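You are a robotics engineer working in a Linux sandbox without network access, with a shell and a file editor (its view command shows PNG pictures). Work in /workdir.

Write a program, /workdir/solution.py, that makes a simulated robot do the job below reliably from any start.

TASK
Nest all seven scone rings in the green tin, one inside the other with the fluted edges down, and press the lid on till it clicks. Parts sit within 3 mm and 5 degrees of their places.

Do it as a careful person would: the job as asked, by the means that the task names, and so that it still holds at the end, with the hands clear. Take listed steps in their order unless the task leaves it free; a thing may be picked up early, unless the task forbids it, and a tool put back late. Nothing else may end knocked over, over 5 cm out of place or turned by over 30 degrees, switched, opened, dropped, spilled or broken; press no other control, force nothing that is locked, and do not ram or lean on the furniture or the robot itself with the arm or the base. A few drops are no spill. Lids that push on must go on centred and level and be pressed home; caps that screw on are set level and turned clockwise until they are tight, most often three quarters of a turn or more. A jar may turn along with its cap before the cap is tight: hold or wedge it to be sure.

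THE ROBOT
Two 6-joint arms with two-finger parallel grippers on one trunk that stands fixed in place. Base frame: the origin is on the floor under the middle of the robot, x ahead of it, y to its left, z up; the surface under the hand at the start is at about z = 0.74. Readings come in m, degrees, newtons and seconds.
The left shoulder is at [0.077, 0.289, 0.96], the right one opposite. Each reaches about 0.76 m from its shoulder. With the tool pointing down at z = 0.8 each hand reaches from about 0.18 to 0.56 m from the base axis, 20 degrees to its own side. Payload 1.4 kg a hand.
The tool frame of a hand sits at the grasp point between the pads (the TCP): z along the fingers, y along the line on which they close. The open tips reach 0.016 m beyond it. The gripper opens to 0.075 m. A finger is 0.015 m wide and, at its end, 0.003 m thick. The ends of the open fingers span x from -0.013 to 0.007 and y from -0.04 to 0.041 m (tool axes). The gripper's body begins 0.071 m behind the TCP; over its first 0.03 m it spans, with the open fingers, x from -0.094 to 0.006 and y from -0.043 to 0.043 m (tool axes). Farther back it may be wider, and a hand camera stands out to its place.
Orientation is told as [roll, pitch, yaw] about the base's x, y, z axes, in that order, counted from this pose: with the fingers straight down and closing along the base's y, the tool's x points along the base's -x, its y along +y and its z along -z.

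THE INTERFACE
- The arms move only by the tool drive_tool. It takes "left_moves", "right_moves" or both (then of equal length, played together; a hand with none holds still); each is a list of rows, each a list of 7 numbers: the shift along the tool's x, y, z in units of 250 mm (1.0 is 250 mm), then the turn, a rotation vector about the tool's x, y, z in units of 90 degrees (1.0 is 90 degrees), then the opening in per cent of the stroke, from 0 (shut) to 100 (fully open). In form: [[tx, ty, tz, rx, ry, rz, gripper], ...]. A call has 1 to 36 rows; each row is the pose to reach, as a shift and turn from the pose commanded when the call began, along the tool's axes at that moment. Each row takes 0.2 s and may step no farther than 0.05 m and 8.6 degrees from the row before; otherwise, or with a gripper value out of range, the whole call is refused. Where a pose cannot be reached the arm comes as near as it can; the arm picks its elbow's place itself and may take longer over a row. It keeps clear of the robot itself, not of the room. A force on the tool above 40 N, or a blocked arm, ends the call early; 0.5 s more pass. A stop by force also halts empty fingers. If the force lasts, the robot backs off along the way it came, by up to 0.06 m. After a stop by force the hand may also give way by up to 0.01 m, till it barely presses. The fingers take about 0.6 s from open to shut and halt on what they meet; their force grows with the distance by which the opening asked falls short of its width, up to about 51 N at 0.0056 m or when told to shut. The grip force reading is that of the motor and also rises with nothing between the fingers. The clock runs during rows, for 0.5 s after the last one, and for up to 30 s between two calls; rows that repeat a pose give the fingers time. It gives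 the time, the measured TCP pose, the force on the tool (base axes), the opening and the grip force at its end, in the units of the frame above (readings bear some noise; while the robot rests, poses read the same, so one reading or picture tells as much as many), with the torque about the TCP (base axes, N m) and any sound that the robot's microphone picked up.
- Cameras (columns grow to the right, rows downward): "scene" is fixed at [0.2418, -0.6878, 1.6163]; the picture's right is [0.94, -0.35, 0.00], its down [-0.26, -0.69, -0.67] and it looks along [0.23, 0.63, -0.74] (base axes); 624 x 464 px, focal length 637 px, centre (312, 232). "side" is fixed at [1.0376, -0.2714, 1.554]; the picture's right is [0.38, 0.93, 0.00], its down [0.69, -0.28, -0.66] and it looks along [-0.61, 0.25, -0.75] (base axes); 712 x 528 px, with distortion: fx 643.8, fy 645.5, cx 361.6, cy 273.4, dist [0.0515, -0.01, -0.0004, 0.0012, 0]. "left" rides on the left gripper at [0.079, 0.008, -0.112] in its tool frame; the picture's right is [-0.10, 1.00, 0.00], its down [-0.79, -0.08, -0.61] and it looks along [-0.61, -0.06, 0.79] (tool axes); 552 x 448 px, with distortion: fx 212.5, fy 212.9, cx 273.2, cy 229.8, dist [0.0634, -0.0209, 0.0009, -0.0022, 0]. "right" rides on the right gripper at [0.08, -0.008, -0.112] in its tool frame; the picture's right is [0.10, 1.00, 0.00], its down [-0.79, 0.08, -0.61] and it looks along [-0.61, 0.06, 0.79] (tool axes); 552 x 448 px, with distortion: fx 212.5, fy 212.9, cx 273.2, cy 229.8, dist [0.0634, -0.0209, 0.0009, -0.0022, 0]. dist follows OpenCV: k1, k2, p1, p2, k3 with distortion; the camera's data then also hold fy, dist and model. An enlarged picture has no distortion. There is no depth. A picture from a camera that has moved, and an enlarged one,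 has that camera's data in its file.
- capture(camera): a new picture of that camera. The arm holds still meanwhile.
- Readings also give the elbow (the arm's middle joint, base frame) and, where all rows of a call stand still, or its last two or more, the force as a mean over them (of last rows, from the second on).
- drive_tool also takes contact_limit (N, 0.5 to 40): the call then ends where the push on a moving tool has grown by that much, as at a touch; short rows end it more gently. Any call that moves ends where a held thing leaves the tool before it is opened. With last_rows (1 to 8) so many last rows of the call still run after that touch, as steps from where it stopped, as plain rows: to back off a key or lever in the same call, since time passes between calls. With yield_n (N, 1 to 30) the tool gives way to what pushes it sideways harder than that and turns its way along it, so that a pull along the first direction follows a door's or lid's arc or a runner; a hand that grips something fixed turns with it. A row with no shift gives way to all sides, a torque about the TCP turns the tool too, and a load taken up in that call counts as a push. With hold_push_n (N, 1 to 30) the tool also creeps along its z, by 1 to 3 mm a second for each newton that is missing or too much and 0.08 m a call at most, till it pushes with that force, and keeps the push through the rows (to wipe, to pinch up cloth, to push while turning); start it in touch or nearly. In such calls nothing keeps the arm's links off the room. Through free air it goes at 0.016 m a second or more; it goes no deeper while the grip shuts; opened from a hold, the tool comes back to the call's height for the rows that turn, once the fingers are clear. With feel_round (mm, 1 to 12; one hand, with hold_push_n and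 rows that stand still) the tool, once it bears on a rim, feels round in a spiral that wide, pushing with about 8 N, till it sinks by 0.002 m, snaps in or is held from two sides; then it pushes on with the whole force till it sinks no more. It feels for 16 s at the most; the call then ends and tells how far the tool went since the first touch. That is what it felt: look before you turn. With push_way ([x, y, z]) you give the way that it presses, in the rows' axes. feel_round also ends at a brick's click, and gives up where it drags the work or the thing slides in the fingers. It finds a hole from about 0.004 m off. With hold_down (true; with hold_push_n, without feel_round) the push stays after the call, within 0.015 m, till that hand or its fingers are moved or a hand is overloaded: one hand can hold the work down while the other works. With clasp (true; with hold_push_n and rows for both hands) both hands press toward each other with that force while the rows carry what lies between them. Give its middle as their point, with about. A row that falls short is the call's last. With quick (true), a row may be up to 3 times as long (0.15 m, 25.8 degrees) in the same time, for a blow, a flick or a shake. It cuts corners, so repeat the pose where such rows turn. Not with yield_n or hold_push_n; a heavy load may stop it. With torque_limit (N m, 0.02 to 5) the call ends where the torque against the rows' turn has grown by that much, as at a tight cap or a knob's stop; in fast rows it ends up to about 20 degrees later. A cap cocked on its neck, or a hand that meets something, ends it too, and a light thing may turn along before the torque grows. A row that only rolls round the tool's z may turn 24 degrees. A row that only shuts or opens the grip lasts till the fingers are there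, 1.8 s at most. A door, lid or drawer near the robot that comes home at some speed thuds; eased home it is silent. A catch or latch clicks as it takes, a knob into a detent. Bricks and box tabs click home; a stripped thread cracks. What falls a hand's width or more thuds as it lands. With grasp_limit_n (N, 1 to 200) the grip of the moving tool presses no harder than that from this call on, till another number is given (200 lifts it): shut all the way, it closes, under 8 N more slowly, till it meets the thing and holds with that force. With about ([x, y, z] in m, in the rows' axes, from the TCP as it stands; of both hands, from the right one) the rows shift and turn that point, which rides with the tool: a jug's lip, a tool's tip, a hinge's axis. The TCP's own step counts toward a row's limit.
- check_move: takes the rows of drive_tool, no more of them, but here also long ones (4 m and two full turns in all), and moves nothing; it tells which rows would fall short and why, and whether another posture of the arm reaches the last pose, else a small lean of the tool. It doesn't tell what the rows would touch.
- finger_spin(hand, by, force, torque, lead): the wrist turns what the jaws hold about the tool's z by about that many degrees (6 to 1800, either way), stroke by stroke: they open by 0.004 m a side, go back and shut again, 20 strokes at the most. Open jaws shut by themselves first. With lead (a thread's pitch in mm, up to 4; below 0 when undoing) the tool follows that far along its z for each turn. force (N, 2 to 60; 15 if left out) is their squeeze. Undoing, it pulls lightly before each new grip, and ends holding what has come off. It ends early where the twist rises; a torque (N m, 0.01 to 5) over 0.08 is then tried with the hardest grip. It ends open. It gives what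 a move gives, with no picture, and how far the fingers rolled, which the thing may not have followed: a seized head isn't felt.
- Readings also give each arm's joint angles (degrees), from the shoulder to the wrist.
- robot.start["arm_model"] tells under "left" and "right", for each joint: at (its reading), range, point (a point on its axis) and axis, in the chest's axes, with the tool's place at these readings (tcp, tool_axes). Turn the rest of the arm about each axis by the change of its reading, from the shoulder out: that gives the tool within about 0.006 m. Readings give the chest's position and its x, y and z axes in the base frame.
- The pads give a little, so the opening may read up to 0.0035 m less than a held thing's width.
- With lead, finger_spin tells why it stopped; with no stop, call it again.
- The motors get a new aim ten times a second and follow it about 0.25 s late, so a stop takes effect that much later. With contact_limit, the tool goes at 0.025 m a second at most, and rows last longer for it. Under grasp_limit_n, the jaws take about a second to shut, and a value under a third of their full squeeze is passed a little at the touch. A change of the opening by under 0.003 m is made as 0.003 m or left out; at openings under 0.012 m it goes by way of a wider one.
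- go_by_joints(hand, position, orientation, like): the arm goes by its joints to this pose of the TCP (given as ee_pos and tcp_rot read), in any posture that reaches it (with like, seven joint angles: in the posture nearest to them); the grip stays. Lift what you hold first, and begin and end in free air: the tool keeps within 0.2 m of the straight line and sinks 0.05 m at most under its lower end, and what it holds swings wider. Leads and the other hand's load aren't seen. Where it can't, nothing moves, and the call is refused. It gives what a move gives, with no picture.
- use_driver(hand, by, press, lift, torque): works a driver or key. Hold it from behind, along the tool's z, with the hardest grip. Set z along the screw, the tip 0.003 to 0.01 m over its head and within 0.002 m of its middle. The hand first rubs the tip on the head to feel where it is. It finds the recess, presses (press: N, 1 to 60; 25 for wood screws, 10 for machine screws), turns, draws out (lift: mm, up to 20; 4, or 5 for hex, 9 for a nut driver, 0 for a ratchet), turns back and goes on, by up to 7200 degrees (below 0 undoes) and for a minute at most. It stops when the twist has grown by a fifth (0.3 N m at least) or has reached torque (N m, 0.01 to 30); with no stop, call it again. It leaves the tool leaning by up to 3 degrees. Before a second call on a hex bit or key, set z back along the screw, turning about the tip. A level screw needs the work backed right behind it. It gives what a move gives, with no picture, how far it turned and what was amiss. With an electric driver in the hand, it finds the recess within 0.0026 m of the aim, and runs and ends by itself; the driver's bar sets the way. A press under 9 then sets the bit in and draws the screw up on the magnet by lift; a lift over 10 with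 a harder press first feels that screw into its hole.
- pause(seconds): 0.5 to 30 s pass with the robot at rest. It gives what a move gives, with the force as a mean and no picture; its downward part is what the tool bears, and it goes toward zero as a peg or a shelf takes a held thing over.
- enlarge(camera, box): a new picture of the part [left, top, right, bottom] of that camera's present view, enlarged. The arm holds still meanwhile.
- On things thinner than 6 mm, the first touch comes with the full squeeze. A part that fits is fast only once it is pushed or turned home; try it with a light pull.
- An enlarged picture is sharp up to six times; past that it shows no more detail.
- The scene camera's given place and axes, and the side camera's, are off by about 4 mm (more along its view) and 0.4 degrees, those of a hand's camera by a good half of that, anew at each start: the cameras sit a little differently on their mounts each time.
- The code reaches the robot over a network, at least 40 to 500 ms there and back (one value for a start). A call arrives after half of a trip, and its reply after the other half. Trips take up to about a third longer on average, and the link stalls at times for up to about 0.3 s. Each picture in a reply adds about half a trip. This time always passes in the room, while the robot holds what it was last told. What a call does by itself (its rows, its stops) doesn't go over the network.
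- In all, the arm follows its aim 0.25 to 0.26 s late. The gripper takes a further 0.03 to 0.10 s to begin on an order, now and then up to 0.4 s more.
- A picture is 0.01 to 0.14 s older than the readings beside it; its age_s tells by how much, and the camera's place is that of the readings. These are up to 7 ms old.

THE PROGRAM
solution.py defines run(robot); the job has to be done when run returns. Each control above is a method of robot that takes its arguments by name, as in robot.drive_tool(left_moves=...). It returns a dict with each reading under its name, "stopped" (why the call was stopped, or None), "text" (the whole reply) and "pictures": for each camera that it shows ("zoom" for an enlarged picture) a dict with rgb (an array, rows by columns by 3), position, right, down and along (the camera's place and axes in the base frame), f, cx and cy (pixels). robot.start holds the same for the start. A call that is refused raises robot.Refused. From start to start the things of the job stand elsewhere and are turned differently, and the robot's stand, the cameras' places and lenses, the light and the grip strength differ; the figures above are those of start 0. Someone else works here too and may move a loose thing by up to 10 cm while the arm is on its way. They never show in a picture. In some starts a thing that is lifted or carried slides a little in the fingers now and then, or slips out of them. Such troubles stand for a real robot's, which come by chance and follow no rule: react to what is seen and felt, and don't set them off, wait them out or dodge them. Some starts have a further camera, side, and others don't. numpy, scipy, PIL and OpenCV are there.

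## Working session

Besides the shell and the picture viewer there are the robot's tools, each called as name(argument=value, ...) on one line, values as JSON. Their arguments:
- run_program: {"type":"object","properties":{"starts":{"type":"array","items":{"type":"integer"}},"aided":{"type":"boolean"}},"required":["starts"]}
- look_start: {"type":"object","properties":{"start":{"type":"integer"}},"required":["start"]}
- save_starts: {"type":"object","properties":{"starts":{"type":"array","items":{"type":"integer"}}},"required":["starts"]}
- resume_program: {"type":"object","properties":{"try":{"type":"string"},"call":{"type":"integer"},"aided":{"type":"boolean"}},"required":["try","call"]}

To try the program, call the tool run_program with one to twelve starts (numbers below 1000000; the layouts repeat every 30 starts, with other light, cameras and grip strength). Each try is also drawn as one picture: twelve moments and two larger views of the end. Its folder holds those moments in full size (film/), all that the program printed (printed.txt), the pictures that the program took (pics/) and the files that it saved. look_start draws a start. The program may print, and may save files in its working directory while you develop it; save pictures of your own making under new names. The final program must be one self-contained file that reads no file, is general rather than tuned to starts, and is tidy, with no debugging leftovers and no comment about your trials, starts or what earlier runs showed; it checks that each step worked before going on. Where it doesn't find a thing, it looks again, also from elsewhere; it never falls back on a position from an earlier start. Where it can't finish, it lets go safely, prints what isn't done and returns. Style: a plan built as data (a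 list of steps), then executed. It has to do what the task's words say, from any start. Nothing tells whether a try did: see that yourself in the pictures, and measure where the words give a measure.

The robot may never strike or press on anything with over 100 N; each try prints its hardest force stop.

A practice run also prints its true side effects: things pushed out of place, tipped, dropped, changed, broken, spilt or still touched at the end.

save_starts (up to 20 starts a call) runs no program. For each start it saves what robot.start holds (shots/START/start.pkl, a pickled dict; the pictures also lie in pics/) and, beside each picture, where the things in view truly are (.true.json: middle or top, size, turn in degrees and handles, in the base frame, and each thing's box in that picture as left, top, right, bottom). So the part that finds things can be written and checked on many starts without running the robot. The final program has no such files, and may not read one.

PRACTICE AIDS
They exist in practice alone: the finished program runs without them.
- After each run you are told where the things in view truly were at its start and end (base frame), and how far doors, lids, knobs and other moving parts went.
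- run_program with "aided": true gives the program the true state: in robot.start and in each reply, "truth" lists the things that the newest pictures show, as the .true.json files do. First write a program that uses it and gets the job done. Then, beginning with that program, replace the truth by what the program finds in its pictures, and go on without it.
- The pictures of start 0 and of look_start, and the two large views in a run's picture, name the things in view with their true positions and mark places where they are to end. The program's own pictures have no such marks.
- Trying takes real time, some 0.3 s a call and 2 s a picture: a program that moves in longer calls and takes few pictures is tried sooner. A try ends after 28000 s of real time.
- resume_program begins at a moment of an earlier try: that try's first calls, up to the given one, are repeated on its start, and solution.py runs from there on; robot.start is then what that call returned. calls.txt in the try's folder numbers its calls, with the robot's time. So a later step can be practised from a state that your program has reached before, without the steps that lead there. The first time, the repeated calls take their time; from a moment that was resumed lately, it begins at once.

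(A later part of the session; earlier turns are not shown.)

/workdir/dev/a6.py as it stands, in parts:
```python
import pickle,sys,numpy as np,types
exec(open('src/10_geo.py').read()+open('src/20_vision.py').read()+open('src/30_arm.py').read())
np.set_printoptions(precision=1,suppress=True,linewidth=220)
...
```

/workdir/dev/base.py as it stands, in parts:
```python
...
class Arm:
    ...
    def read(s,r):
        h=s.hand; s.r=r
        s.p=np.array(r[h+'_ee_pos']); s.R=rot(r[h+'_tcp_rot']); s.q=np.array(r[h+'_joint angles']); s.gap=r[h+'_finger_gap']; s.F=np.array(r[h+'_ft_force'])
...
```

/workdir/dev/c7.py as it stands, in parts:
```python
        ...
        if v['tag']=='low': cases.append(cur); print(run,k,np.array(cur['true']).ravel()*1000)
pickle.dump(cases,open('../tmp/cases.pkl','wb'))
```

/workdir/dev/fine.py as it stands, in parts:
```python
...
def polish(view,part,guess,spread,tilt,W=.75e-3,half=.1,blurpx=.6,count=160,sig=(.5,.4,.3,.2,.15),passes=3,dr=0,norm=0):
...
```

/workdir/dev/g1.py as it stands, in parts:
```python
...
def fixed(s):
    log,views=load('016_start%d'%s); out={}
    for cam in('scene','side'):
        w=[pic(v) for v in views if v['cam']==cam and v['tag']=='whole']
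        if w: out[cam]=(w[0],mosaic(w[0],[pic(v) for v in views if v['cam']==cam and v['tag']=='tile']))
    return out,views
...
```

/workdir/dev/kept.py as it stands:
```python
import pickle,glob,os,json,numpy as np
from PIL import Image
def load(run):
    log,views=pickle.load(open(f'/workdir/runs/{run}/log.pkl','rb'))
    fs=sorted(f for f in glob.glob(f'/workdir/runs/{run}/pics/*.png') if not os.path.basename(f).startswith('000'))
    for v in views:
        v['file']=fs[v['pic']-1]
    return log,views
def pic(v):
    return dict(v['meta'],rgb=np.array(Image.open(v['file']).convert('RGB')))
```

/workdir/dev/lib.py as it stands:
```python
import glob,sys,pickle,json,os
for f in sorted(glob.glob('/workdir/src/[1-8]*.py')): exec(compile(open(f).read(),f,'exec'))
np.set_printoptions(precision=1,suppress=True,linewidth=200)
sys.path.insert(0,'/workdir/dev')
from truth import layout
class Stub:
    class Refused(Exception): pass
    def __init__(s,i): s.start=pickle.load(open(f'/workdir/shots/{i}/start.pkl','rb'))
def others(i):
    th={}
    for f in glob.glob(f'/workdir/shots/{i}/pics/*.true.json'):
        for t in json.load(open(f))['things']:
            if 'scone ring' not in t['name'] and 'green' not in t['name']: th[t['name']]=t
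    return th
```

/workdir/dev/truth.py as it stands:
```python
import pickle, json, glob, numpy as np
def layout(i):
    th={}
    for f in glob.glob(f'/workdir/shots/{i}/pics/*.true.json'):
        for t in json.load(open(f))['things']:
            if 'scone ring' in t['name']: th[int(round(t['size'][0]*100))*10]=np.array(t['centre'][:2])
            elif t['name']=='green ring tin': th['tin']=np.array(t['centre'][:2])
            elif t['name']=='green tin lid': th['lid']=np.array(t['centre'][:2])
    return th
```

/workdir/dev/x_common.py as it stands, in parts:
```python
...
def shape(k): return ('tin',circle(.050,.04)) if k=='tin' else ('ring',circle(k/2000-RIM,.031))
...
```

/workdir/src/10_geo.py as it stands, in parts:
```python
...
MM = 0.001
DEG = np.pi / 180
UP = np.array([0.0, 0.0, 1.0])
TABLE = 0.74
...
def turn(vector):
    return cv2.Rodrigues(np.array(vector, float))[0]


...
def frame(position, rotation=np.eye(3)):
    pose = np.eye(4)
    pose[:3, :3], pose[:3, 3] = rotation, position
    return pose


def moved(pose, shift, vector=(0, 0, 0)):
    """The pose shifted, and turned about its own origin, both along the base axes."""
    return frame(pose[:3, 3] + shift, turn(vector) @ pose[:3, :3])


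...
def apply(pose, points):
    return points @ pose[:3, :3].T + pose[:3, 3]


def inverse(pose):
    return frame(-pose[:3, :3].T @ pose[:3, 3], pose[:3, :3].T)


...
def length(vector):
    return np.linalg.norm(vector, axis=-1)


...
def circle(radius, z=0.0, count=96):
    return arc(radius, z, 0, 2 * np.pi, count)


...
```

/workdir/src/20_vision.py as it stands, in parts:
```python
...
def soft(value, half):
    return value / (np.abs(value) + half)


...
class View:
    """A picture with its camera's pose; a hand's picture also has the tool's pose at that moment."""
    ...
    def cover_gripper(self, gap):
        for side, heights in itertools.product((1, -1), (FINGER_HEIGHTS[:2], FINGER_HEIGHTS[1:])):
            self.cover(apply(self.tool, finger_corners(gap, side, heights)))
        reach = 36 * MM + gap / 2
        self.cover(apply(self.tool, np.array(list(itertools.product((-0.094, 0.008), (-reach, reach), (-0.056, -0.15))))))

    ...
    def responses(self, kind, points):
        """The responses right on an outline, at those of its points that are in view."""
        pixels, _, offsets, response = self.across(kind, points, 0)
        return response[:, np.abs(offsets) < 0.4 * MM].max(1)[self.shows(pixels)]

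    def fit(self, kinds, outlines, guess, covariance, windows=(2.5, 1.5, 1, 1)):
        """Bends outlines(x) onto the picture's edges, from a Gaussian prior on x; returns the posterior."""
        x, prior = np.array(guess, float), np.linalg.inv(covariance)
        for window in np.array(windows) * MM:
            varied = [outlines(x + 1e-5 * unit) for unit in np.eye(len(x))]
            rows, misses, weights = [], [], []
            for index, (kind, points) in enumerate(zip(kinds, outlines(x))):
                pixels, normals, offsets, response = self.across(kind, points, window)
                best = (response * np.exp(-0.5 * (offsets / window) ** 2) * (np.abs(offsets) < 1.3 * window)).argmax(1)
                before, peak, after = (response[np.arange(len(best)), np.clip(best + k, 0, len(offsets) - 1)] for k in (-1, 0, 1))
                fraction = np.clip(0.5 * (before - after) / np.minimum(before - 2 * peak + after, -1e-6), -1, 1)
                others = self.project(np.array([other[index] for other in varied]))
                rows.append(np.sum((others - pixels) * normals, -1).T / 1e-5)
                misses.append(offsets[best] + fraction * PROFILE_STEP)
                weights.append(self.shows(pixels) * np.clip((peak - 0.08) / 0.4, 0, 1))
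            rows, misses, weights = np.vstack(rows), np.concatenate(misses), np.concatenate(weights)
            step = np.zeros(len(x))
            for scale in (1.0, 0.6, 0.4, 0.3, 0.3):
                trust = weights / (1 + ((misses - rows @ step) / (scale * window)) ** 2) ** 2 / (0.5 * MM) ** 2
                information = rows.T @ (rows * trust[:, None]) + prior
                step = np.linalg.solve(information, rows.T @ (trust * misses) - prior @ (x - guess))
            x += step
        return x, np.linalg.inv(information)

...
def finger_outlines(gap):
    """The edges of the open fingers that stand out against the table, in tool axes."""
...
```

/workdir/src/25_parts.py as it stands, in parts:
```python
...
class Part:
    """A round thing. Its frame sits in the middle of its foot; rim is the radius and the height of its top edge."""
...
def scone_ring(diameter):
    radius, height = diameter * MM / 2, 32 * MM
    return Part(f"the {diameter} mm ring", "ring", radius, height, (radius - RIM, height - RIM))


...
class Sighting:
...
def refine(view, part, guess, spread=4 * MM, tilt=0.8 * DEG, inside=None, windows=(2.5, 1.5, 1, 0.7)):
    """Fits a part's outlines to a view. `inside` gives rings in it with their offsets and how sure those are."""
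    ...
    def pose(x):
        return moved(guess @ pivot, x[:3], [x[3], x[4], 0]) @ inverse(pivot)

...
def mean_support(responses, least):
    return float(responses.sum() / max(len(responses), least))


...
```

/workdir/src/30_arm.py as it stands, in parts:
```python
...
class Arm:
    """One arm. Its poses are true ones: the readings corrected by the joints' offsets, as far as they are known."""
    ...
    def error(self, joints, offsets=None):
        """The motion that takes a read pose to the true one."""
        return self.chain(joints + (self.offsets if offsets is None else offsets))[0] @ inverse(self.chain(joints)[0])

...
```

```bash
cd /workdir/dev && cat > c8.py <<'E'
from fine import *
from kept import *
np.set_printoptions(precision=2,suppress=True,linewidth=200)
RG={k:scone_ring(k) for k in range(30,100,10)}
cases=pickle.load(open('../tmp/cases.pkl','rb')); C=[]
for c in cases:
    k=c['k']
    for tag in('down','held'):
        v,p=c[tag]; view=View(pic(v),v['pose'],v['tool']); view.cover_gripper(v['gap']+(.002 if k<=60 and tag=='held' else 0))
        C.append((k,tag,view,p,np.mean(c['true'],0)))
def err(view,p,true):
    ray=true-apply(inverse(view.tool),view.pose[:3,3]); ray/=length(ray)
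    return (apply(inverse(view.tool)@p,UP*.031)-true)@ray*1000
def rep(name,E):
    E=np.array(E); ks=np.array([c[0] for c in C]); o=''
    for tag in('down','held'):
        m=np.array([c[1]==tag for c in C]); s=m&(ks<=60); b=m&(ks>60)
        o+=' | %s small %.1f±%.1f big %.1f±%.1f'%(tag,E[s].mean(),E[s].std(),E[b].mean(),E[b].std())
    print(name,o,flush=True)
rep('old',[err(v,p,t) for k,tag,v,p,t in C])
for W in(.6e-3,.75e-3,.9e-3):
  for half,norm in((.1,0),(.03,0),(.1,6),(.3,0)):
    for bl in(.6,1.0):
        rep((W,half,norm,bl),[err(v,polish(v,RG[k],p,.004,(2 if tag=='held' else .8)*DEG,W=W,half=half,norm=norm,blurpx=bl,dr=.1e-3)[0],t) for k,tag,v,p,t in C])
E
time python c8.py
```

```text
old  | down small -0.6±1.9 big 1.4±1.1 | held small -0.3±4.1 big -1.6±1.8
(0.0006, 0.1, 0, 0.6)  | down small 0.3±1.5 big 2.2±1.6 | held small -0.6±1.6 big -0.4±1.0
(0.0006, 0.1, 0, 1.0)  | down small 0.2±1.6 big 2.2±1.6 | held small -0.7±1.8 big -0.6±1.3
(0.0006, 0.03, 0, 0.6)  | down small 0.2±1.5 big 2.2±1.7 | held small -0.5±1.5 big -0.5±0.8
(0.0006, 0.03, 0, 1.0)  | down small 0.3±1.3 big 2.1±1.7 | held small -0.4±1.5 big -0.6±1.3
(0.0006, 0.1, 6, 0.6)  | down small 0.2±1.6 big 2.2±1.6 | held small -0.8±2.0 big -1.4±1.5
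(0.0006, 0.1, 6, 1.0)  | down small 0.1±1.7 big 2.1±1.7 | held small -1.0±2.1 big -1.8±2.0
(0.0006, 0.3, 0, 0.6)  | down small 0.5±1.5 big 2.2±1.6 | held small -1.0±1.9 big -0.7±1.2
(0.0006, 0.3, 0, 1.0)  | down small 0.5±1.6 big 2.2±1.6 | held small -1.2±1.9 big -0.7±1.5
(0.00075, 0.1, 0, 0.6)  | down small 0.4±1.4 big 2.3±1.7 | held small -0.0±1.8 big -0.4±1.0
(0.00075, 0.1, 0, 1.0)  | down small 0.5±1.4 big 2.3±1.7 | held small -0.0±1.9 big -0.7±0.9
(0.00075, 0.03, 0, 0.6)  | down small 0.4±1.3 big 2.3±1.7 | held small 0.0±1.7 big -0.4±0.8
(0.00075, 0.03, 0, 1.0)  | down small 0.4±1.3 big 2.2±1.7 | held small 0.0±1.9 big -0.5±0.7
(0.00075, 0.1, 6, 0.6)  | down small 0.3±1.5 big 2.3±1.7 | held small -0.5±2.0 big -1.3±1.4
(0.00075, 0.1, 6, 1.0)  | down small 0.3±1.6 big 2.2±1.7 | held small 0.2±2.1 big -1.7±1.7
(0.00075, 0.3, 0, 0.6)  | down small 0.3±1.5 big 2.4±1.7 | held small -0.2±1.8 big -1.2±1.4
(0.00075, 0.3, 0, 1.0)  | down small 0.3±1.5 big 2.3±1.7 | held small -0.1±2.0 big -1.4±1.4
(0.0009, 0.1, 0, 0.6)  | down small 0.1±1.2 big 2.3±1.7 | held small -1.1±2.7 big -0.5±1.3
(0.0009, 0.1, 0, 1.0)  | down small 0.5±0.8 big 2.3±1.7 | held small -0.2±1.7 big -0.1±0.5
(0.0009, 0.03, 0, 0.6)  | down small 0.2±1.2 big 2.3±1.7 | held small -0.3±1.5 big -0.1±0.6
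(0.0009, 0.03, 0, 1.0)  | down small 0.5±0.8 big 2.3±1.7 | held small -0.2±1.6 big -0.2±0.6
(0.0009, 0.1, 6, 0.6)  | down small 0.1±1.2 big 2.2±1.8 | held small -1.3±2.4 big -0.5±1.3
(0.0009, 0.1, 6, 1.0)  | down small 0.1±1.2 big 2.2±1.8 | held small -1.2±2.7 big -0.6±1.3
(0.0009, 0.3, 0, 0.6)  | down small 0.0±1.2 big 2.3±1.8 | held small -1.7±2.9 big -0.8±1.2
(0.0009, 0.3, 0, 1.0)  | down small 0.1±1.3 big 2.3±1.8 | held small -1.4±3.0 big -0.8±1.2
real	0m12.976s
user	0m12.958s
sys	0m0.170s
```

```bash
cd /workdir/dev && cat > c9.py <<'E'
exec(open('c8.py').read().split("rep('old'")[0])
import lib
for W in(.9e-3,1e-3,1.1e-3):
  for half in(.01,.03):
    for bl in(1.,1.4):
        rep((W,half,bl),[err(v,polish(v,RG[k],p,.004,(2 if tag=='held' else .8)*DEG,W=W,half=half,norm=0,blurpx=bl,dr=.1e-3)[0],t) for k,tag,v,p,t in C])
old=lib.edge_response
for half in (.02,.05,.1):
  for W in (.75e-3,1e-3):
   for wins in ((.7,.5,.4),(1,.7,.7),(.5,.4,.3,.3)):
    def er(kind,slope):
        return sum(soft(length(slope(s*W)*[1,1.4,1.4]),half) for s in(1,-1))/2
    lib.edge_response=er
    def f(v,k,p,tag):
        r=scone_ring(k); r.rim=(r.rim[0]+.1e-3,r.rim[1])
        return refine(v,r,p,.004,(2 if tag=='held' else .8)*DEG,windows=wins).pose
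    rep(('fit',half,W,wins),[err(v,f(v,k,p,tag),t) for k,tag,v,p,t in C])
E
time python c9.py
```

```text
(0.0009, 0.01, 1.0)  | down small 0.3±1.2 big 2.3±1.7 | held small -0.1±1.6 big -0.3±0.6
(0.0009, 0.01, 1.4)  | down small 0.4±1.1 big 2.3±1.7 | held small -0.1±1.6 big -0.6±0.6
(0.0009, 0.03, 1.0)  | down small 0.5±0.8 big 2.3±1.7 | held small -0.2±1.6 big -0.2±0.6
(0.0009, 0.03, 1.4)  | down small 0.6±0.9 big 2.3±1.7 | held small -0.1±1.8 big -0.6±0.5
(0.001, 0.01, 1.0)  | down small 0.5±0.8 big 2.3±1.7 | held small -0.4±1.3 big -0.1±0.6
(0.001, 0.01, 1.4)  | down small 0.5±0.8 big 2.4±1.7 | held small -0.3±1.4 big -0.3±0.6
(0.001, 0.03, 1.0)  | down small 0.6±0.8 big 2.3±1.7 | held small -1.2±2.5 big 0.0±0.6
(0.001, 0.03, 1.4)  | down small 0.6±0.8 big 2.4±1.7 | held small -0.4±1.5 big -0.1±0.5
(0.0011, 0.01, 1.0)  | down small 0.8±1.0 big 2.4±1.7 | held small -1.7±2.0 big 0.0±0.6
(0.0011, 0.01, 1.4)  | down small 0.6±0.9 big 2.4±1.7 | held small -1.0±1.6 big -0.0±0.7
(0.0011, 0.03, 1.0)  | down small 0.8±1.0 big 2.4±1.7 | held small -2.1±2.4 big -0.4±1.3
(0.0011, 0.03, 1.4)  | down small 0.7±0.8 big 2.4±1.7 | held small -1.1±2.1 big 0.1±0.6
('fit', 0.02, 0.00075, (0.7, 0.5, 0.4))  | down small 0.1±1.6 big 1.9±1.3 | held small -0.4±2.8 big -1.5±1.8
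('fit', 0.02, 0.00075, (1, 0.7, 0.7))  | down small 0.2±1.6 big 2.0±1.4 | held small -0.7±2.5 big -1.5±1.7
('fit', 0.02, 0.00075, (0.5, 0.4, 0.3, 0.3))  | down small 0.0±1.6 big 1.9±1.3 | held small -0.4±2.8 big -1.5±1.8
('fit', 0.02, 0.001, (0.7, 0.5, 0.4))  | down small 0.1±1.2 big 2.2±1.6 | held small -0.4±2.5 big -1.3±1.7
('fit', 0.02, 0.001, (1, 0.7, 0.7))  | down small 0.2±1.2 big 2.3±1.6 | held small -0.2±2.1 big -1.3±1.8
('fit', 0.02, 0.001, (0.5, 0.4, 0.3, 0.3))  | down small -0.0±1.3 big 2.2±1.6 | held small -0.4±2.8 big -1.4±1.8
('fit', 0.05, 0.00075, (0.7, 0.5, 0.4))  | down small 0.1±1.7 big 1.9±1.3 | held small -0.5±2.8 big -1.5±1.8
('fit', 0.05, 0.00075, (1, 0.7, 0.7))  | down small 0.1±1.6 big 2.0±1.4 | held small -0.7±2.4 big -1.5±1.7
('fit', 0.05, 0.00075, (0.5, 0.4, 0.3, 0.3))  | down small -0.0±1.7 big 2.0±1.3 | held small -0.4±2.8 big -1.5±1.8
('fit', 0.05, 0.001, (0.7, 0.5, 0.4))  | down small 0.0±1.2 big 2.2±1.6 | held small -0.7±2.7 big -1.4±1.9
('fit', 0.05, 0.001, (1, 0.7, 0.7))  | down small 0.1±1.1 big 2.2±1.7 | held small -0.1±2.2 big -1.3±1.8
('fit', 0.05, 0.001, (0.5, 0.4, 0.3, 0.3))  | down small -0.1±1.3 big 2.2±1.6 | held small 0.0±3.6 big -1.5±2.0
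('fit', 0.1, 0.00075, (0.7, 0.5, 0.4))  | down small 0.1±1.6 big 2.0±1.3 | held small -0.2±3.0 big -1.5±1.7
('fit', 0.1, 0.00075, (1, 0.7, 0.7))  | down small 0.2±1.6 big 2.0±1.4 | held small -0.5±2.3 big -1.5±1.7
('fit', 0.1, 0.00075, (0.5, 0.4, 0.3, 0.3))  | down small -0.0±1.7 big 1.9±1.3 | held small -0.3±3.0 big -1.5±1.8
('fit', 0.1, 0.001, (0.7, 0.5, 0.4))  | down small -0.1±1.2 big 2.1±1.6 | held small -0.9±2.8 big -1.3±1.8
('fit', 0.1, 0.001, (1, 0.7, 0.7))  | down small 0.1±1.1 big 2.2±1.7 | held small -0.3±2.3 big -1.3±1.7
('fit', 0.1, 0.001, (0.5, 0.4, 0.3, 0.3))  | down small -0.1±1.2 big 2.1±1.6 | held small -0.3±4.0 big -1.4±1.9
real	0m9.625s
user	0m9.702s
sys	0m0.107s
```

```bash
cd /workdir/dev && python - <<'E'
from lib import *
im=np.full((5*330,6*330,3),255,np.uint8)
for i in range(30):
    o=np.array([i%6*330,i//6*330]); P=lambda p: tuple((o+[ (0.8-p[1])*210,(1.05-p[0])*210+50]).astype(int).tolist())
    for k,p in layout(i).items():
        r={'tin':.051,'lid':.055}.get(k) or k/2000
        cv2.circle(im,P(p),round(r*210),{'tin':(0,140,0),'lid':(0,200,200)}.get(k,(0,0,0)),1,cv2.LINE_AA)
    for n,t in others(i).items():
        a=t.get('yaw',0)*DEG; s=np.array(t['size'][:2])/2; R=turn([0,0,a])[:2,:2]
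        pts=np.array([P(np.array(t['centre'][:2])+R@(s*c)) for c in((1,1),(1,-1),(-1,-1),(-1,1))])
        cv2.polylines(im,[pts],True,(0,0,255),1); cv2.putText(im,n[:12],tuple(pts.mean(0).astype(int).tolist()),0,.35,(0,0,255))
        if i in(0,4): print(i,n,t['centre'],t['size'],t.get('yaw'))
    for b in(.3,-.3): cv2.circle(im,P((.06,b)),4,(255,0,0),-1); cv2.circle(im,P((.06,b)),round(.58*210),(255,200,200),1)
    cv2.putText(im,str(i),P((0,0)),0,.6,(0,0,0))
cv2.imwrite('../tmp/m.png',im)
E
```

```text
0 black pivot nut [0.421, -0.732, 0.797] [0.028, 0.028, 0.021] -90.0
0 spare oven door [0.497, -0.623, 0.78] [0.418, 0.27, 0.081] -90.0
0 brass keeper nut [0.453, -0.782, 0.8] [0.025, 0.025, 0.016] -90.0
0 latch keeper [0.421, -0.782, 0.784] [0.018, 0.086, 0.016] -90.0
0 new latch [0.421, -0.788, 0.799] [0.136, 0.024, 0.042] -90.0
```

View /workdir/tmp/m.png

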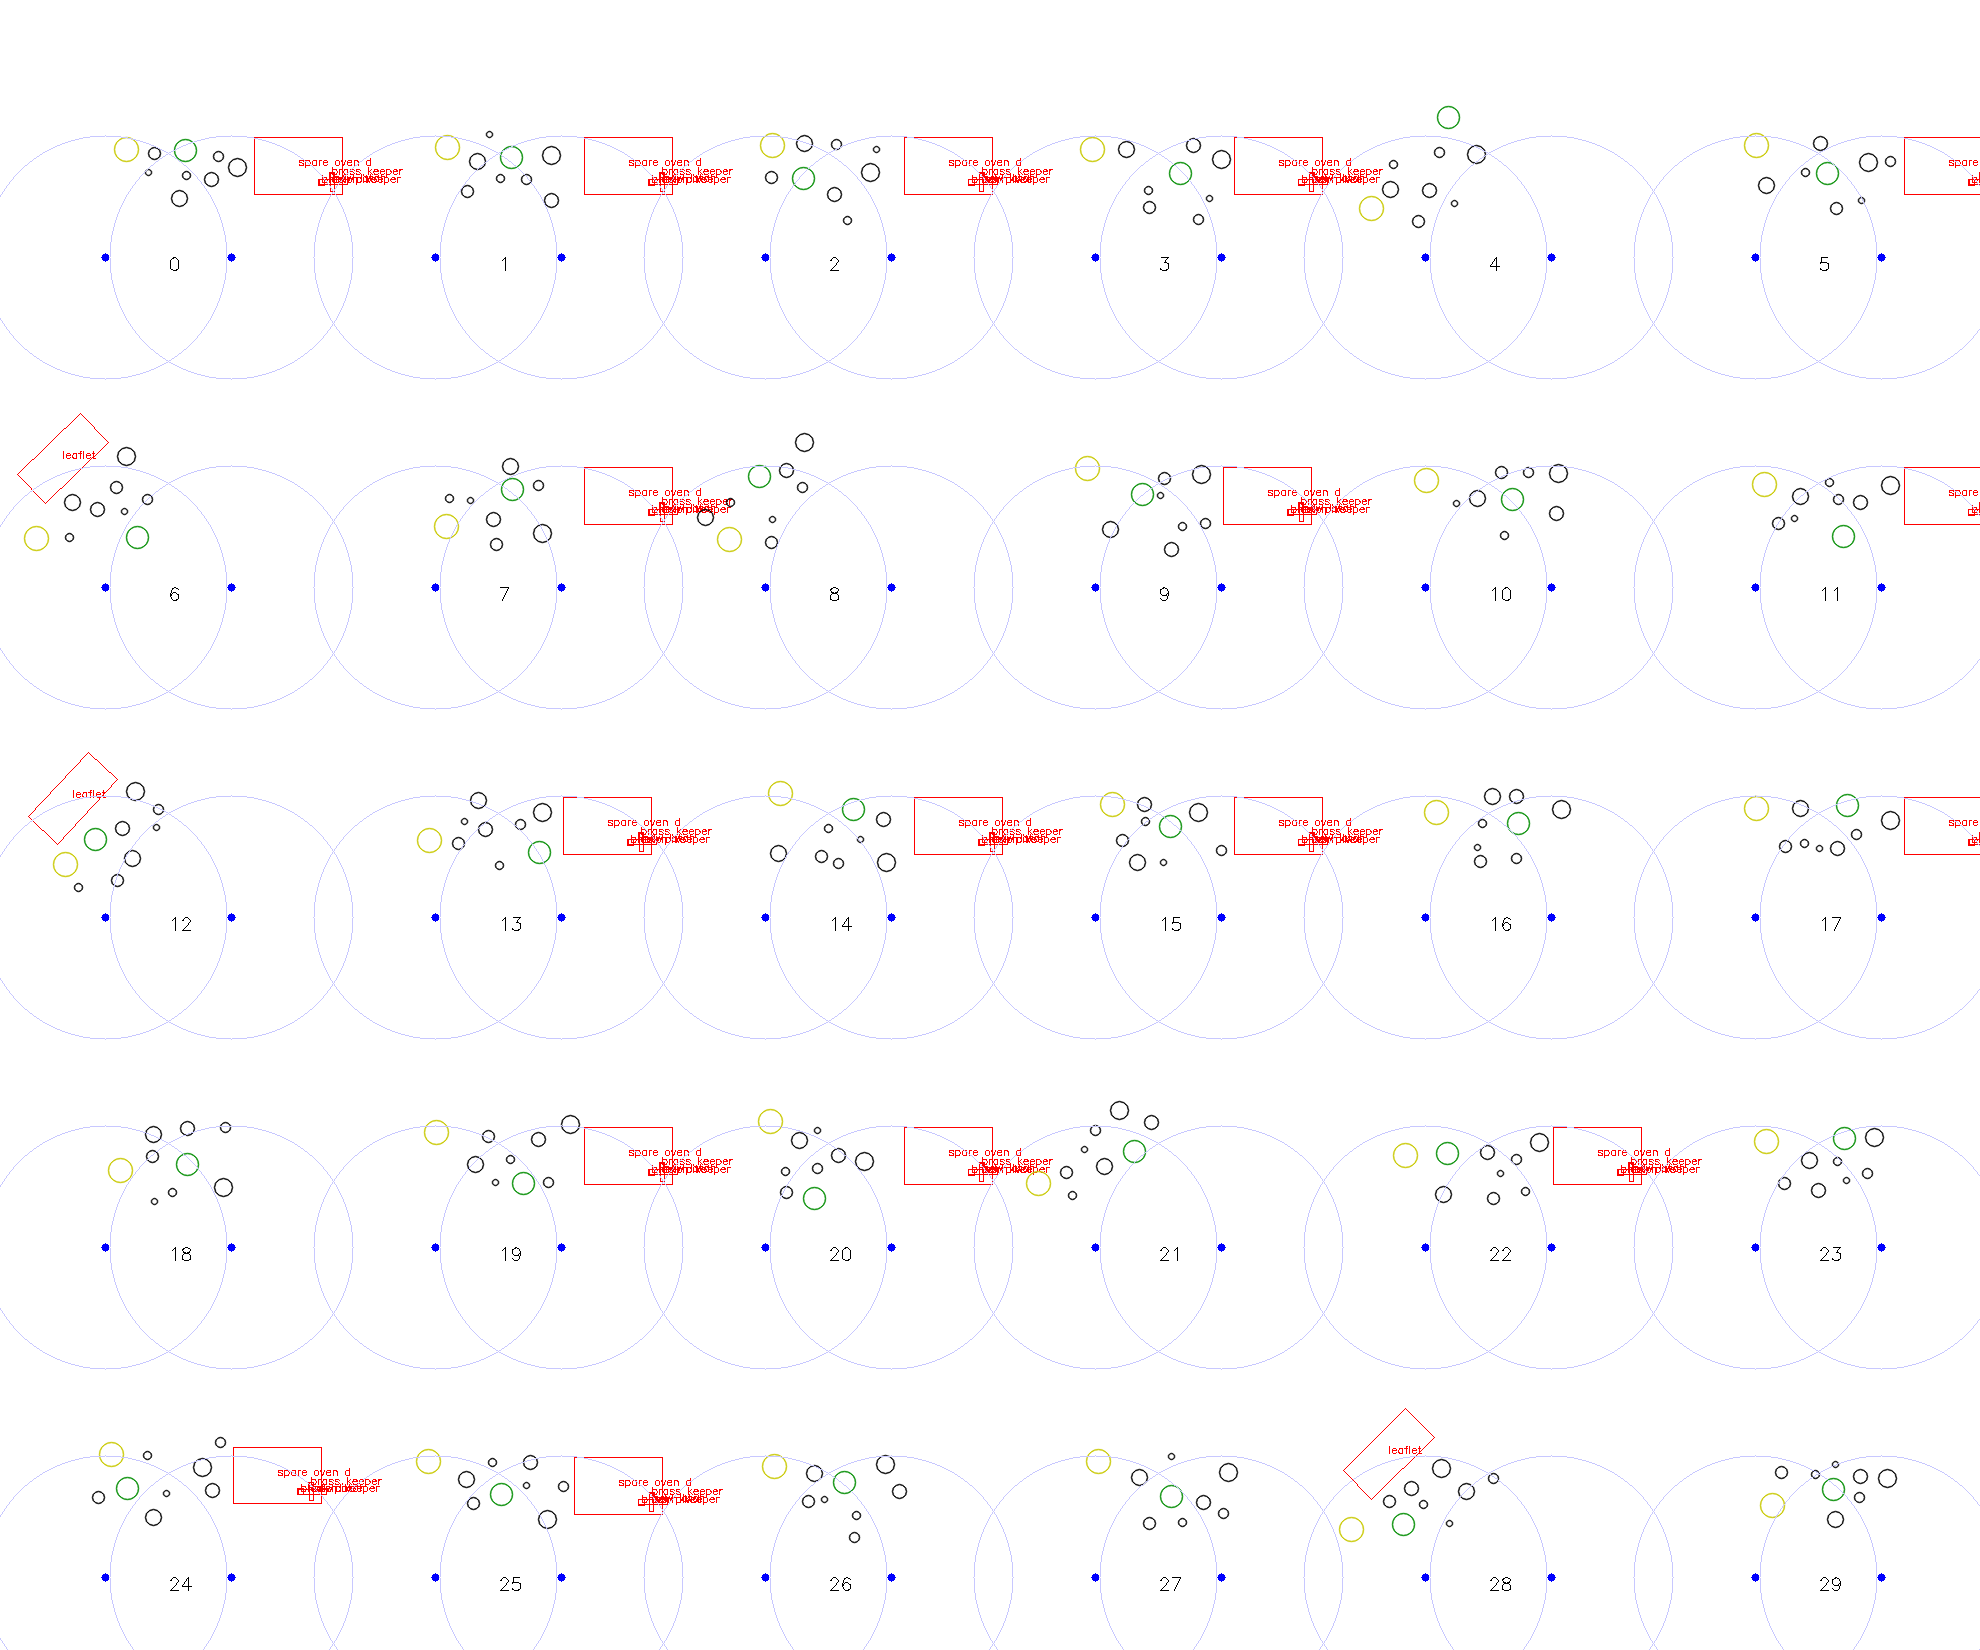

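```bash
cd /workdir && python - <<'E'
import re
p='src/20_vision.py'; s=open(p).read()
s=s.replace('''    def fit(self, kinds, outlines, guess, covariance, windows=(2.5, 1.5, 1, 1)):
        """Bends outlines(x) onto the picture's edges, from a Gaussian prior on x; returns the posterior."""
        x, prior = np.array(guess, float), np.linalg.inv(covariance)
''','''    def fit(self, kinds, outlines, guess, covariance, windows, start=None):
        """Bends outlines(x) onto the picture's edges, from a Gaussian prior on x; returns the posterior."""
        x, prior = np.array(guess if start is None else start, float), np.linalg.inv(covariance)
''')
open(p,'w').write(s)
E
cat > src/35_calibration.py <<'E'
# ---------------------------------------------------------------------------------------------------- calibration

JOINT_DOUBT = 2.5 * DEG
PLAY = np.array([1.5 * MM] * 3 + [0.3 * DEG] * 3)


def mount_error(view, gap):
    """How far the hand's camera sits from its told place, by the open fingers in its picture."""
    edges = finger_outlines(gap)
    x, _ = view.fit(["finger"] * len(edges), lambda x: [apply(view.tool, edge - x) for edge in edges],
                    np.zeros(3), np.eye(3) * (4 * MM) ** 2, (8, 5, 3, 2, 1, 0.7, 0.7))
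    return x


def joint_offsets(arm, shots, parts):
    """The offsets under which the hand's pictures agree with the parts' places, and how many parts bore them out.

    The state is: the joints' offsets, the play at one picture, and the errors of the places.
    """
    count = len(parts)
    state = np.r_[arm.offsets, np.zeros(6 + 2 * count)]
    covariance = np.zeros((len(state),) * 2)
    covariance[:6, :6] = np.eye(6) * JOINT_DOUBT ** 2
    covariance[12:, 12:] = np.kron(np.eye(count) * (2 * MM) ** 2 + (6 * MM) ** 2, np.eye(2))
    kinds, rims = [part.kind for part in parts], [apply(part.foot, circle(*part.rim)) for part in parts]
    confirmed = 0
    for view, joints in shots:
        read = inverse(arm.error(joints)) @ view.tool

        def outlines(x):
            motion = view.tool @ inverse(moved(arm.error(joints, x[:6]) @ read, x[6:9], x[9:12]))
            return [apply(motion, rim + np.r_[shift, 0]) for rim, shift in zip(rims, x[12:].reshape(-1, 2))]

        def supports(x):
            return np.array([mean_support(view.responses(kind, rim), 48) for kind, rim in zip(kinds, outlines(x))])

        state[6:12], covariance[6:12], covariance[:, 6:12] = 0, 0, 0
        covariance[6:12, 6:12] = np.diag(PLAY ** 2)
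        swings = itertools.product(np.array([-4.5, -1.5, 1.5, 4.5]) * DEG, repeat=2) if not confirmed else ()
        starts = [state] + [state + np.r_[0, 0, 0, pitch, yaw, np.zeros(len(state) - 5)] for pitch, yaw in swings]
        fits = [view.fit(kinds, outlines, state, covariance, (12, 8, 5, 3, 2, 1.5), start) for start in starts]
        best, surety = max(fits, key=lambda fit: supports(fit[0]).sum())
        agreeing = np.sum(supports(best) > 0.25)
        print(supports(best),best[:6]/DEG,best[6:9]*1000,best[9:12]/DEG,sorted([round(supports(f[0]).sum(),1) for f in fits])[::-1][:9])
        if agreeing >= 2:
            state, covariance, confirmed = best, surety, confirmed + agreeing
    return state[:6], confirmed
E
cat > src/40_survey.py <<'E'
# --------------------------------------------------------------------------------------------------------- survey

FARTHEST = 0.8


def mosaic(robot, camera, split=3):
    """A sharp view of all that a fixed camera sees, pieced together from enlarged pictures."""
    whole = robot.start["pictures"][camera]
    size = np.array(whole["rgb"].shape[1::-1])
    picture = {key: whole[key] for key in ("position", "right", "down", "along")}
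    picture.update({key: split * whole[key] for key in ("f", "cx", "cy")}, rgb=np.zeros((*split * size[::-1], 3), np.uint8))
    for corner in np.array(list(itertools.product(range(split), repeat=2))):
        box = np.clip([corner * size // split - 4, (corner + 1) * size // split + 4], 0, size)
        tile = robot.enlarge(camera=camera, box=box.ravel().tolist())["pictures"]["zoom"]
        scale = picture["f"] / tile["f"]
        shift = [picture[key] - scale * tile[key] + (scale - 1) / 2 for key in ("cx", "cy")]
        cv2.warpAffine(tile["rgb"], np.c_[np.eye(2) * scale, shift], tuple(split * size), picture["rgb"],
                       borderMode=cv2.BORDER_TRANSPARENT)
    return View(picture)


def likely_places(views, parts, middle, half):
    """For each part the places where these views suggest it, as (score, place), the likeliest first."""
    found = {part: [] for part in parts}
    for view, kind in itertools.product(views, ENOUGH_SUPPORT):
        group = [part for part in parts if part.kind == kind]
        if group:
            plane = frame(np.r_[middle, TABLE + group[0].rim[1]])
            for part, circles in zip(group, view.circles(kind, [part.rim[0] for part in group], plane, half, MM, 4)):
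                found[part] += [(score, centre[:2]) for score, centre in circles]
    for part, candidates in found.items():
        merged = []
        for score, place in sorted(candidates, key=lambda candidate: -candidate[0]):
            if all(length(place - other) > 0.025 for _, other in merged):
                seconds = [second for second, other in candidates if 0 < length(place - other) < 0.025]
                merged.append((score + max(seconds, default=0) / 3, place))
        found[part] = sorted(merged, key=lambda candidate: -candidate[0])
    return found
E
cd dev && cat > h1.py <<'E'
from lib import *
from kept import *
import g1,time
H={}
for s in g1.S:
    F,views=g1.fixed(s); L=layout(s%30); t=time.time()
    parts={k:scone_ring(k) for k in range(90,20,-10)}; parts['tin']=Part('tin','tin',.051,.04,(.0498,.0398)); parts['lid']=Part('lid','lid',.055,.033,(.0545,.0105))
    f=likely_places([View(p[1]) for p in F.values()],list(parts.values()),[.5,.15],.55)
    H[s]={k:f[p] for k,p in parts.items()}
    print(s,len(F),' | '.join('%s '%k+' '.join(('*' if length(pl-L[k])<.025 else '')+'%d'%(100*sc) for sc,pl in f[p][:3]) for k,p in parts.items()),round(time.time()-t),flush=True)
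pickle.dump(H,open('../tmp/hints.pkl','wb'))
E
python h1.py
```

```text
30 2 90 *80 29 22 | 80 *58 28 16 | 70 *69 26 19 | 60 *61 29 20 | 50 *72 28 24 | 40 *56 27 26 | 30 *57 24 23 | tin *51 26 15 | lid *38 27 13
31 2 90 *76 29 18 | 80 *58 29 21 | 70 *69 26 22 | 60 *44 33 32 | 50 *71 27 23 | 40 *55 27 22 | 30 *72 23 23 | tin *46 25 14 | lid *44 23 22 14
33 2 90 *59 31 23 | 80 *48 *34 26 | 70 *53 27 25 | 60 *59 26 23 | 50 *48 28 26 | 40 *50 21 19 | 30 *57 22 22 | tin *55 25 17 | lid *56 33 22 14
34 2 90 *73 31 27 | 80 *70 34 | 70 *66 29 29 | 60 *52 29 28 | 50 *67 29 22 | 40 *67 34 22 | 30 *65 34 30 | tin *58 12 9 | lid *37 37 26 15
36 2 90 *77 31 29 | 80 *67 36 26 | 70 *67 34 28 | 60 *65 30 22 | 50 *64 34 21 | 40 *55 30 24 | 30 *64 30 29 | tin *55 17 14 | lid *49 28 24 13
38 2 90 *74 27 25 | 80 *70 30 28 | 70 *67 29 29 | 60 *59 32 22 | 50 *65 31 22 | 40 *65 29 22 | 30 *52 28 26 | tin *54 26 16 | lid 27 16 *16 15
40 2 90 *62 28 18 | 80 *56 28 20 | 70 *54 26 18 | 60 *60 25 22 | 50 *58 31 22 | 40 *55 23 21 | 30 *52 23 23 | tin *58 11 10 | lid *36 30 29 14
42 2 90 *65 29 26 | 80 *69 28 26 | 70 *69 26 26 | 60 *64 27 25 | 50 *67 30 22 | 40 *42 30 25 | 30 *71 24 23 | tin *41 26 21 | lid *32 27 14 15
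45 2 90 *71 29 18 | 80 27 26 | 70 *63 24 19 | 60 27 *26 21 | 50 *70 29 18 | 40 *64 28 24 | 30 28 *27 24 | tin *48 24 12 | lid *40 25 10 15
49 2 90 *69 33 30 | 80 *60 32 28 | 70 *65 29 26 | 60 *67 34 31 | 50 *52 30 27 | 40 *63 22 22 | 30 *67 53 37 | tin *40 16 12 | lid *38 29 14 10
```

```bash
cd /workdir/dev && cat > h2.py <<'E'
from lib import *
from kept import *
import g1,time
H=pickle.load(open('../tmp/hints.pkl','rb'))
for s in map(int,sys.argv[1:]):
    log,views=load('016_start%d'%s); rb=Stub(s%30)
    parts={k:scone_ring(k) for k in range(90,20,-10)}; parts['tin']=Part('tin','tin',.051,.04,(.0498,.0398))
    P=[]
    for k,p in parts.items():
        if H[s][k][0][0]>.38: p.place=H[s][k][0][1]; P.append(p)
    for name in('left','right'):
        arm=Arm(rb,name); t=time.time()
        m=[mount_error(View(pic(v),v['pose'],v['tool']),v['gap']) for v in views if v['tag']=='fingers' and v['cam']==name]
        print(s,name,'mount',np.array(m).ravel()*1000); m=np.median(m,0); shots=[]
        for v in views:
            if v['tag']=='wide' and v['cam']==name:
                view=View(pic(v),v['tool']@frame(m)@inverse(v['tool'])@v['pose'],v['tool']); view.cover_gripper(v['gap']); shots.append((view,v['joints']))
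        o,n=joint_offsets(arm,shots,P); print('   ->',o/DEG,n,round(time.time()-t))
E
python h2.py 30 34 45 49
```

```text
30 left mount [-0.7  0.4  0.4 -0.7  0.2 -0.6 -0.5  0.2 -0.4]
[0.  0.5 0.3 0.5 0.  0.3 0.5 0.4] [ 0.6  0.  -2.2  3.3  1.7 -2.1] [ 0.4 -0.2  0.5] [ 0.1  0.1 -0. ] [np.float64(2.4), np.float64(2.3), np.float64(2.0), np.float64(1.7), np.float64(1.4), np.float64(1.1), np.float64(1.1), np.float64(1.0), np.float64(1.0)]
[0.  0.2 0.  0.5 0.  0.  0.5 0. ] [ 0.5  0.5 -2.5  2.9  1.8 -2.2] [ 0.2  0.4 -0.9] [ 0.  -0.3 -0. ] [np.float64(1.3)]
[0.5 0.5 0.6 0.5 0.  0.  0.5 0.1] [ 0.8  0.6 -2.3  2.5  1.9 -1.6] [-0.   0.7 -2.2] [-0.  -0.   0.3] [np.float64(2.8)]
   -> [ 0.8  0.6 -2.3  2.5  1.9 -1.6] 13 5
30 right mount [ 1.9 -0.1 -1.6  1.9 -0.  -1.4  1.9 -0.1 -1.6]
[0.6 0.7 0.6 0.  0.6 0.6 0.5 0.3] [ 0.7  0.5 -0.1 -0.4  1.6 -0.2] [ 0.  0. -0.] [-0. -0.  0.] [np.float64(3.9), np.float64(3.9), np.float64(3.6), np.float64(3.2), np.float64(3.0), np.float64(2.5), np.float64(2.1), np.float64(1.3), np.float64(1.3)]
[0.6 0.7 0.6 0.5 0.5 0.6 0.6 0.3] [ 0.3  0.1  0.3 -0.4  1.7 -0.6] [ 1.  -1.   0.2] [-0.2 -0.1 -0. ] [np.float64(4.5)]
[0.7 0.6 0.7 0.  0.5 0.3 0.  0.4] [ 0.4 -0.4  1.  -0.4  1.6 -0.5] [-0.6  2.   0.2] [0.2 0.2 0.1] [np.float64(3.2)]
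   -> [ 0.4 -0.4  1.  -0.4  1.6 -0.5] 21 5
34 left mount [ 0.2  0.5 -0.5  0.1  0.4 -0.7  0.4  0.5 -0.4]
[0.4 0.4 0.4 0.5 0.  0.3 0.4 0. ] [-0.1  0.6 -0.3  2.   1.3  3.7] [ 0.1 -0.3  0.2] [0. 0. 0.] [np.float64(2.3), np.float64(1.9), np.float64(1.7), np.float64(1.6), np.float64(1.4), np.float64(1.3), np.float64(1.1), np.float64(1.0), np.float64(1.0)]
[0.  0.4 0.3 0.4 0.  0.  0.4 0. ] [ 0.   0.4 -0.4  2.7  1.2  3.6] [1.2 0.5 1.1] [-0.1  0.1 -0.1] [np.float64(1.5)]
[0.1 0.4 0.4 0.5 0.4 0.  0.4 0.4] [-0.3  0.2 -0.2  2.6  1.2  3.2] [ 0.6  1.3 -0.6] [-0.   0.   0.2] [np.float64(2.7)]
   -> [-0.3  0.2 -0.2  2.6  1.2  3.2] 16 5
34 right mount [0.9 2.9 0.7 0.9 2.9 0.8 0.8 2.9 0.7]
[0.4 0.  0.5 0.  0.5 0.  0.5 0. ] [ 0.6 -2.4  0.4  1.   1.6 -0.8] [-0.1 -0.2  0. ] [ 0. -0.  0.] [np.float64(1.8), np.float64(1.8), np.float64(1.6), np.float64(1.2), np.float64(1.0), np.float64(0.8), np.float64(0.8), np.float64(0.8), np.float64(0.6)]
[0.  0.  0.  0.5 0.  0.  0.5 0. ] [ 1.6 -0.1 -1.5  0.7  2.7  0.3] [-0.6  2.4 -2.4] [-0.5 -0.5  0.1] [np.float64(1.0)]
[0.5 0.  0.  0.  0.  0.  0.5 0.4] [ 1.4  0.3 -1.8  0.8  2.3 -0.2] [2.2 0.2 0.6] [-0.1  0.6 -0.1] [np.float64(1.4)]
   -> [ 1.4  0.3 -1.8  0.8  2.3 -0.2] 9 6
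45 left mount [-2.5  0.   4.4 -2.5  0.1  4.7 -2.5  0.   4.6]
[0.  0.4 0.4 0.5 0.4] [ 0.8 -1.6  0.4  0.1  0.7  2.4] [-0.3 -0.1 -0. ] [ 0. -0.  0.] [np.float64(1.7), np.float64(1.7), np.float64(1.5), np.float64(1.1), np.float64(0.9), np.float64(0.8), np.float64(0.8), np.float64(0.7), np.float64(0.6)]
[0.  0.5 0.  0.5 0.3] [ 1.3 -1.1 -0.3  0.5  1.   3.1] [ 1.2 -0.6 -0.5] [0.3 0.1 0.1] [np.float64(1.3)]
[0.5 0.4 0.  0.5 0.3] [ 1.4 -0.3 -0.6 -0.2  0.9  3.2] [ 0.2  0.9 -3.9] [-0.  -0.2  0.2] [np.float64(1.8)]
   -> [ 1.4 -0.3 -0.6 -0.2  0.9  3.2] 11 3
45 right mount [1.  0.5 2.  1.  0.5 1.9 0.9 0.5 2. ]
[0.4 0.4 0.5 0.4 0.2] [ 1.1 -4.1  3.6 -3.   1.8  0.6] [-0.7 -0.3 -0.6] [ 0.1 -0.2 -0. ] [np.float64(1.9), np.float64(1.9), np.float64(1.9), np.float64(1.5), np.float64(0.8), np.float64(0.8), np.float64(0.7), np.float64(0.7), np.float64(0.7)]
[0.  0.1 0.5 0.  0.3] [ 1.  -3.6  3.3 -3.   1.6  0.4] [-0.1  0.1 -0.7] [0.1 0.2 0.1] [np.float64(0.9)]
[0.4 0.  0.5 0.  0.3] [ 1.4 -3.3  3.  -2.9  1.8  0.9] [ 0.6  0.6 -0.5] [-0.4  0.2 -0.2] [np.float64(1.2)]
   -> [ 1.4 -3.3  3.  -2.9  1.8  0.9] 9 4
49 left mount [-4.5 -4.5  2.9 -4.6 -4.5  3.  -4.4 -4.5  2.9]
[0.  0.2 0.1 0.2 0.4 0.5 0.4 0.3] [-0.5 -1.8 -1.4  2.9  2.   2.3] [ 0.  -0.2  0.4] [0.1 0.  0. ] [np.float64(2.1), np.float64(1.9), np.float64(1.7), np.float64(1.3), np.float64(1.2), np.float64(1.2), np.float64(1.2), np.float64(1.2), np.float64(1.1)]
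[0.  0.3 0.  0.1 0.  0.4 0.  0. ] [-3.2 -2.4 -0.6  2.8  1.7  1.2] [-3.9  3.4  1.1] [-0.2 -0.1  1.7] [np.float64(0.8)]
[0.  0.2 0.  0.1 0.4 0.  0.5 0.3] [-2.  -1.  -1.6  1.8  2.2  2.2] [-2.1 -0.5 -5.3] [ 0.3 -0.8 -0.7] [np.float64(1.5)]
   -> [-2.  -1.  -1.6  1.8  2.2  2.2] 9 5
49 right mount [ 1.2 -2.1  2.1  1.1 -2.1  2.2  1.1 -2.1  2. ]
[0.4 0.5 0.5 0.5 0.6 0.5 0.6 0.3] [-0.6 -0.7  1.3 -0.1  2.4  2.1] [-0.2 -0.  -0.1] [-0. -0. -0.] [np.float64(3.9), np.float64(3.2), np.float64(2.0), np.float64(1.9), np.float64(1.8), np.float64(1.6), np.float64(1.4), np.float64(1.1), np.float64(0.9)]
[0.  0.5 0.3 0.  0.6 0.5 0.6 0.3] [-0.9 -0.7  1.3  0.4  2.5  1.7] [ 1.1 -0.5  0.4] [-0.2  0.2  0.1] [np.float64(2.8)]
[0.5 0.  0.5 0.  0.7 0.5 0.  0.3] [ 0.2 -1.3  2.1  0.2  2.6  2.8] [ 0.9  3.4 -0.1] [-0.2 -0.2 -0.1] [np.float64(2.5)]
   -> [ 0.2 -1.3  2.1  0.2  2.6  2.8] 19 3
```

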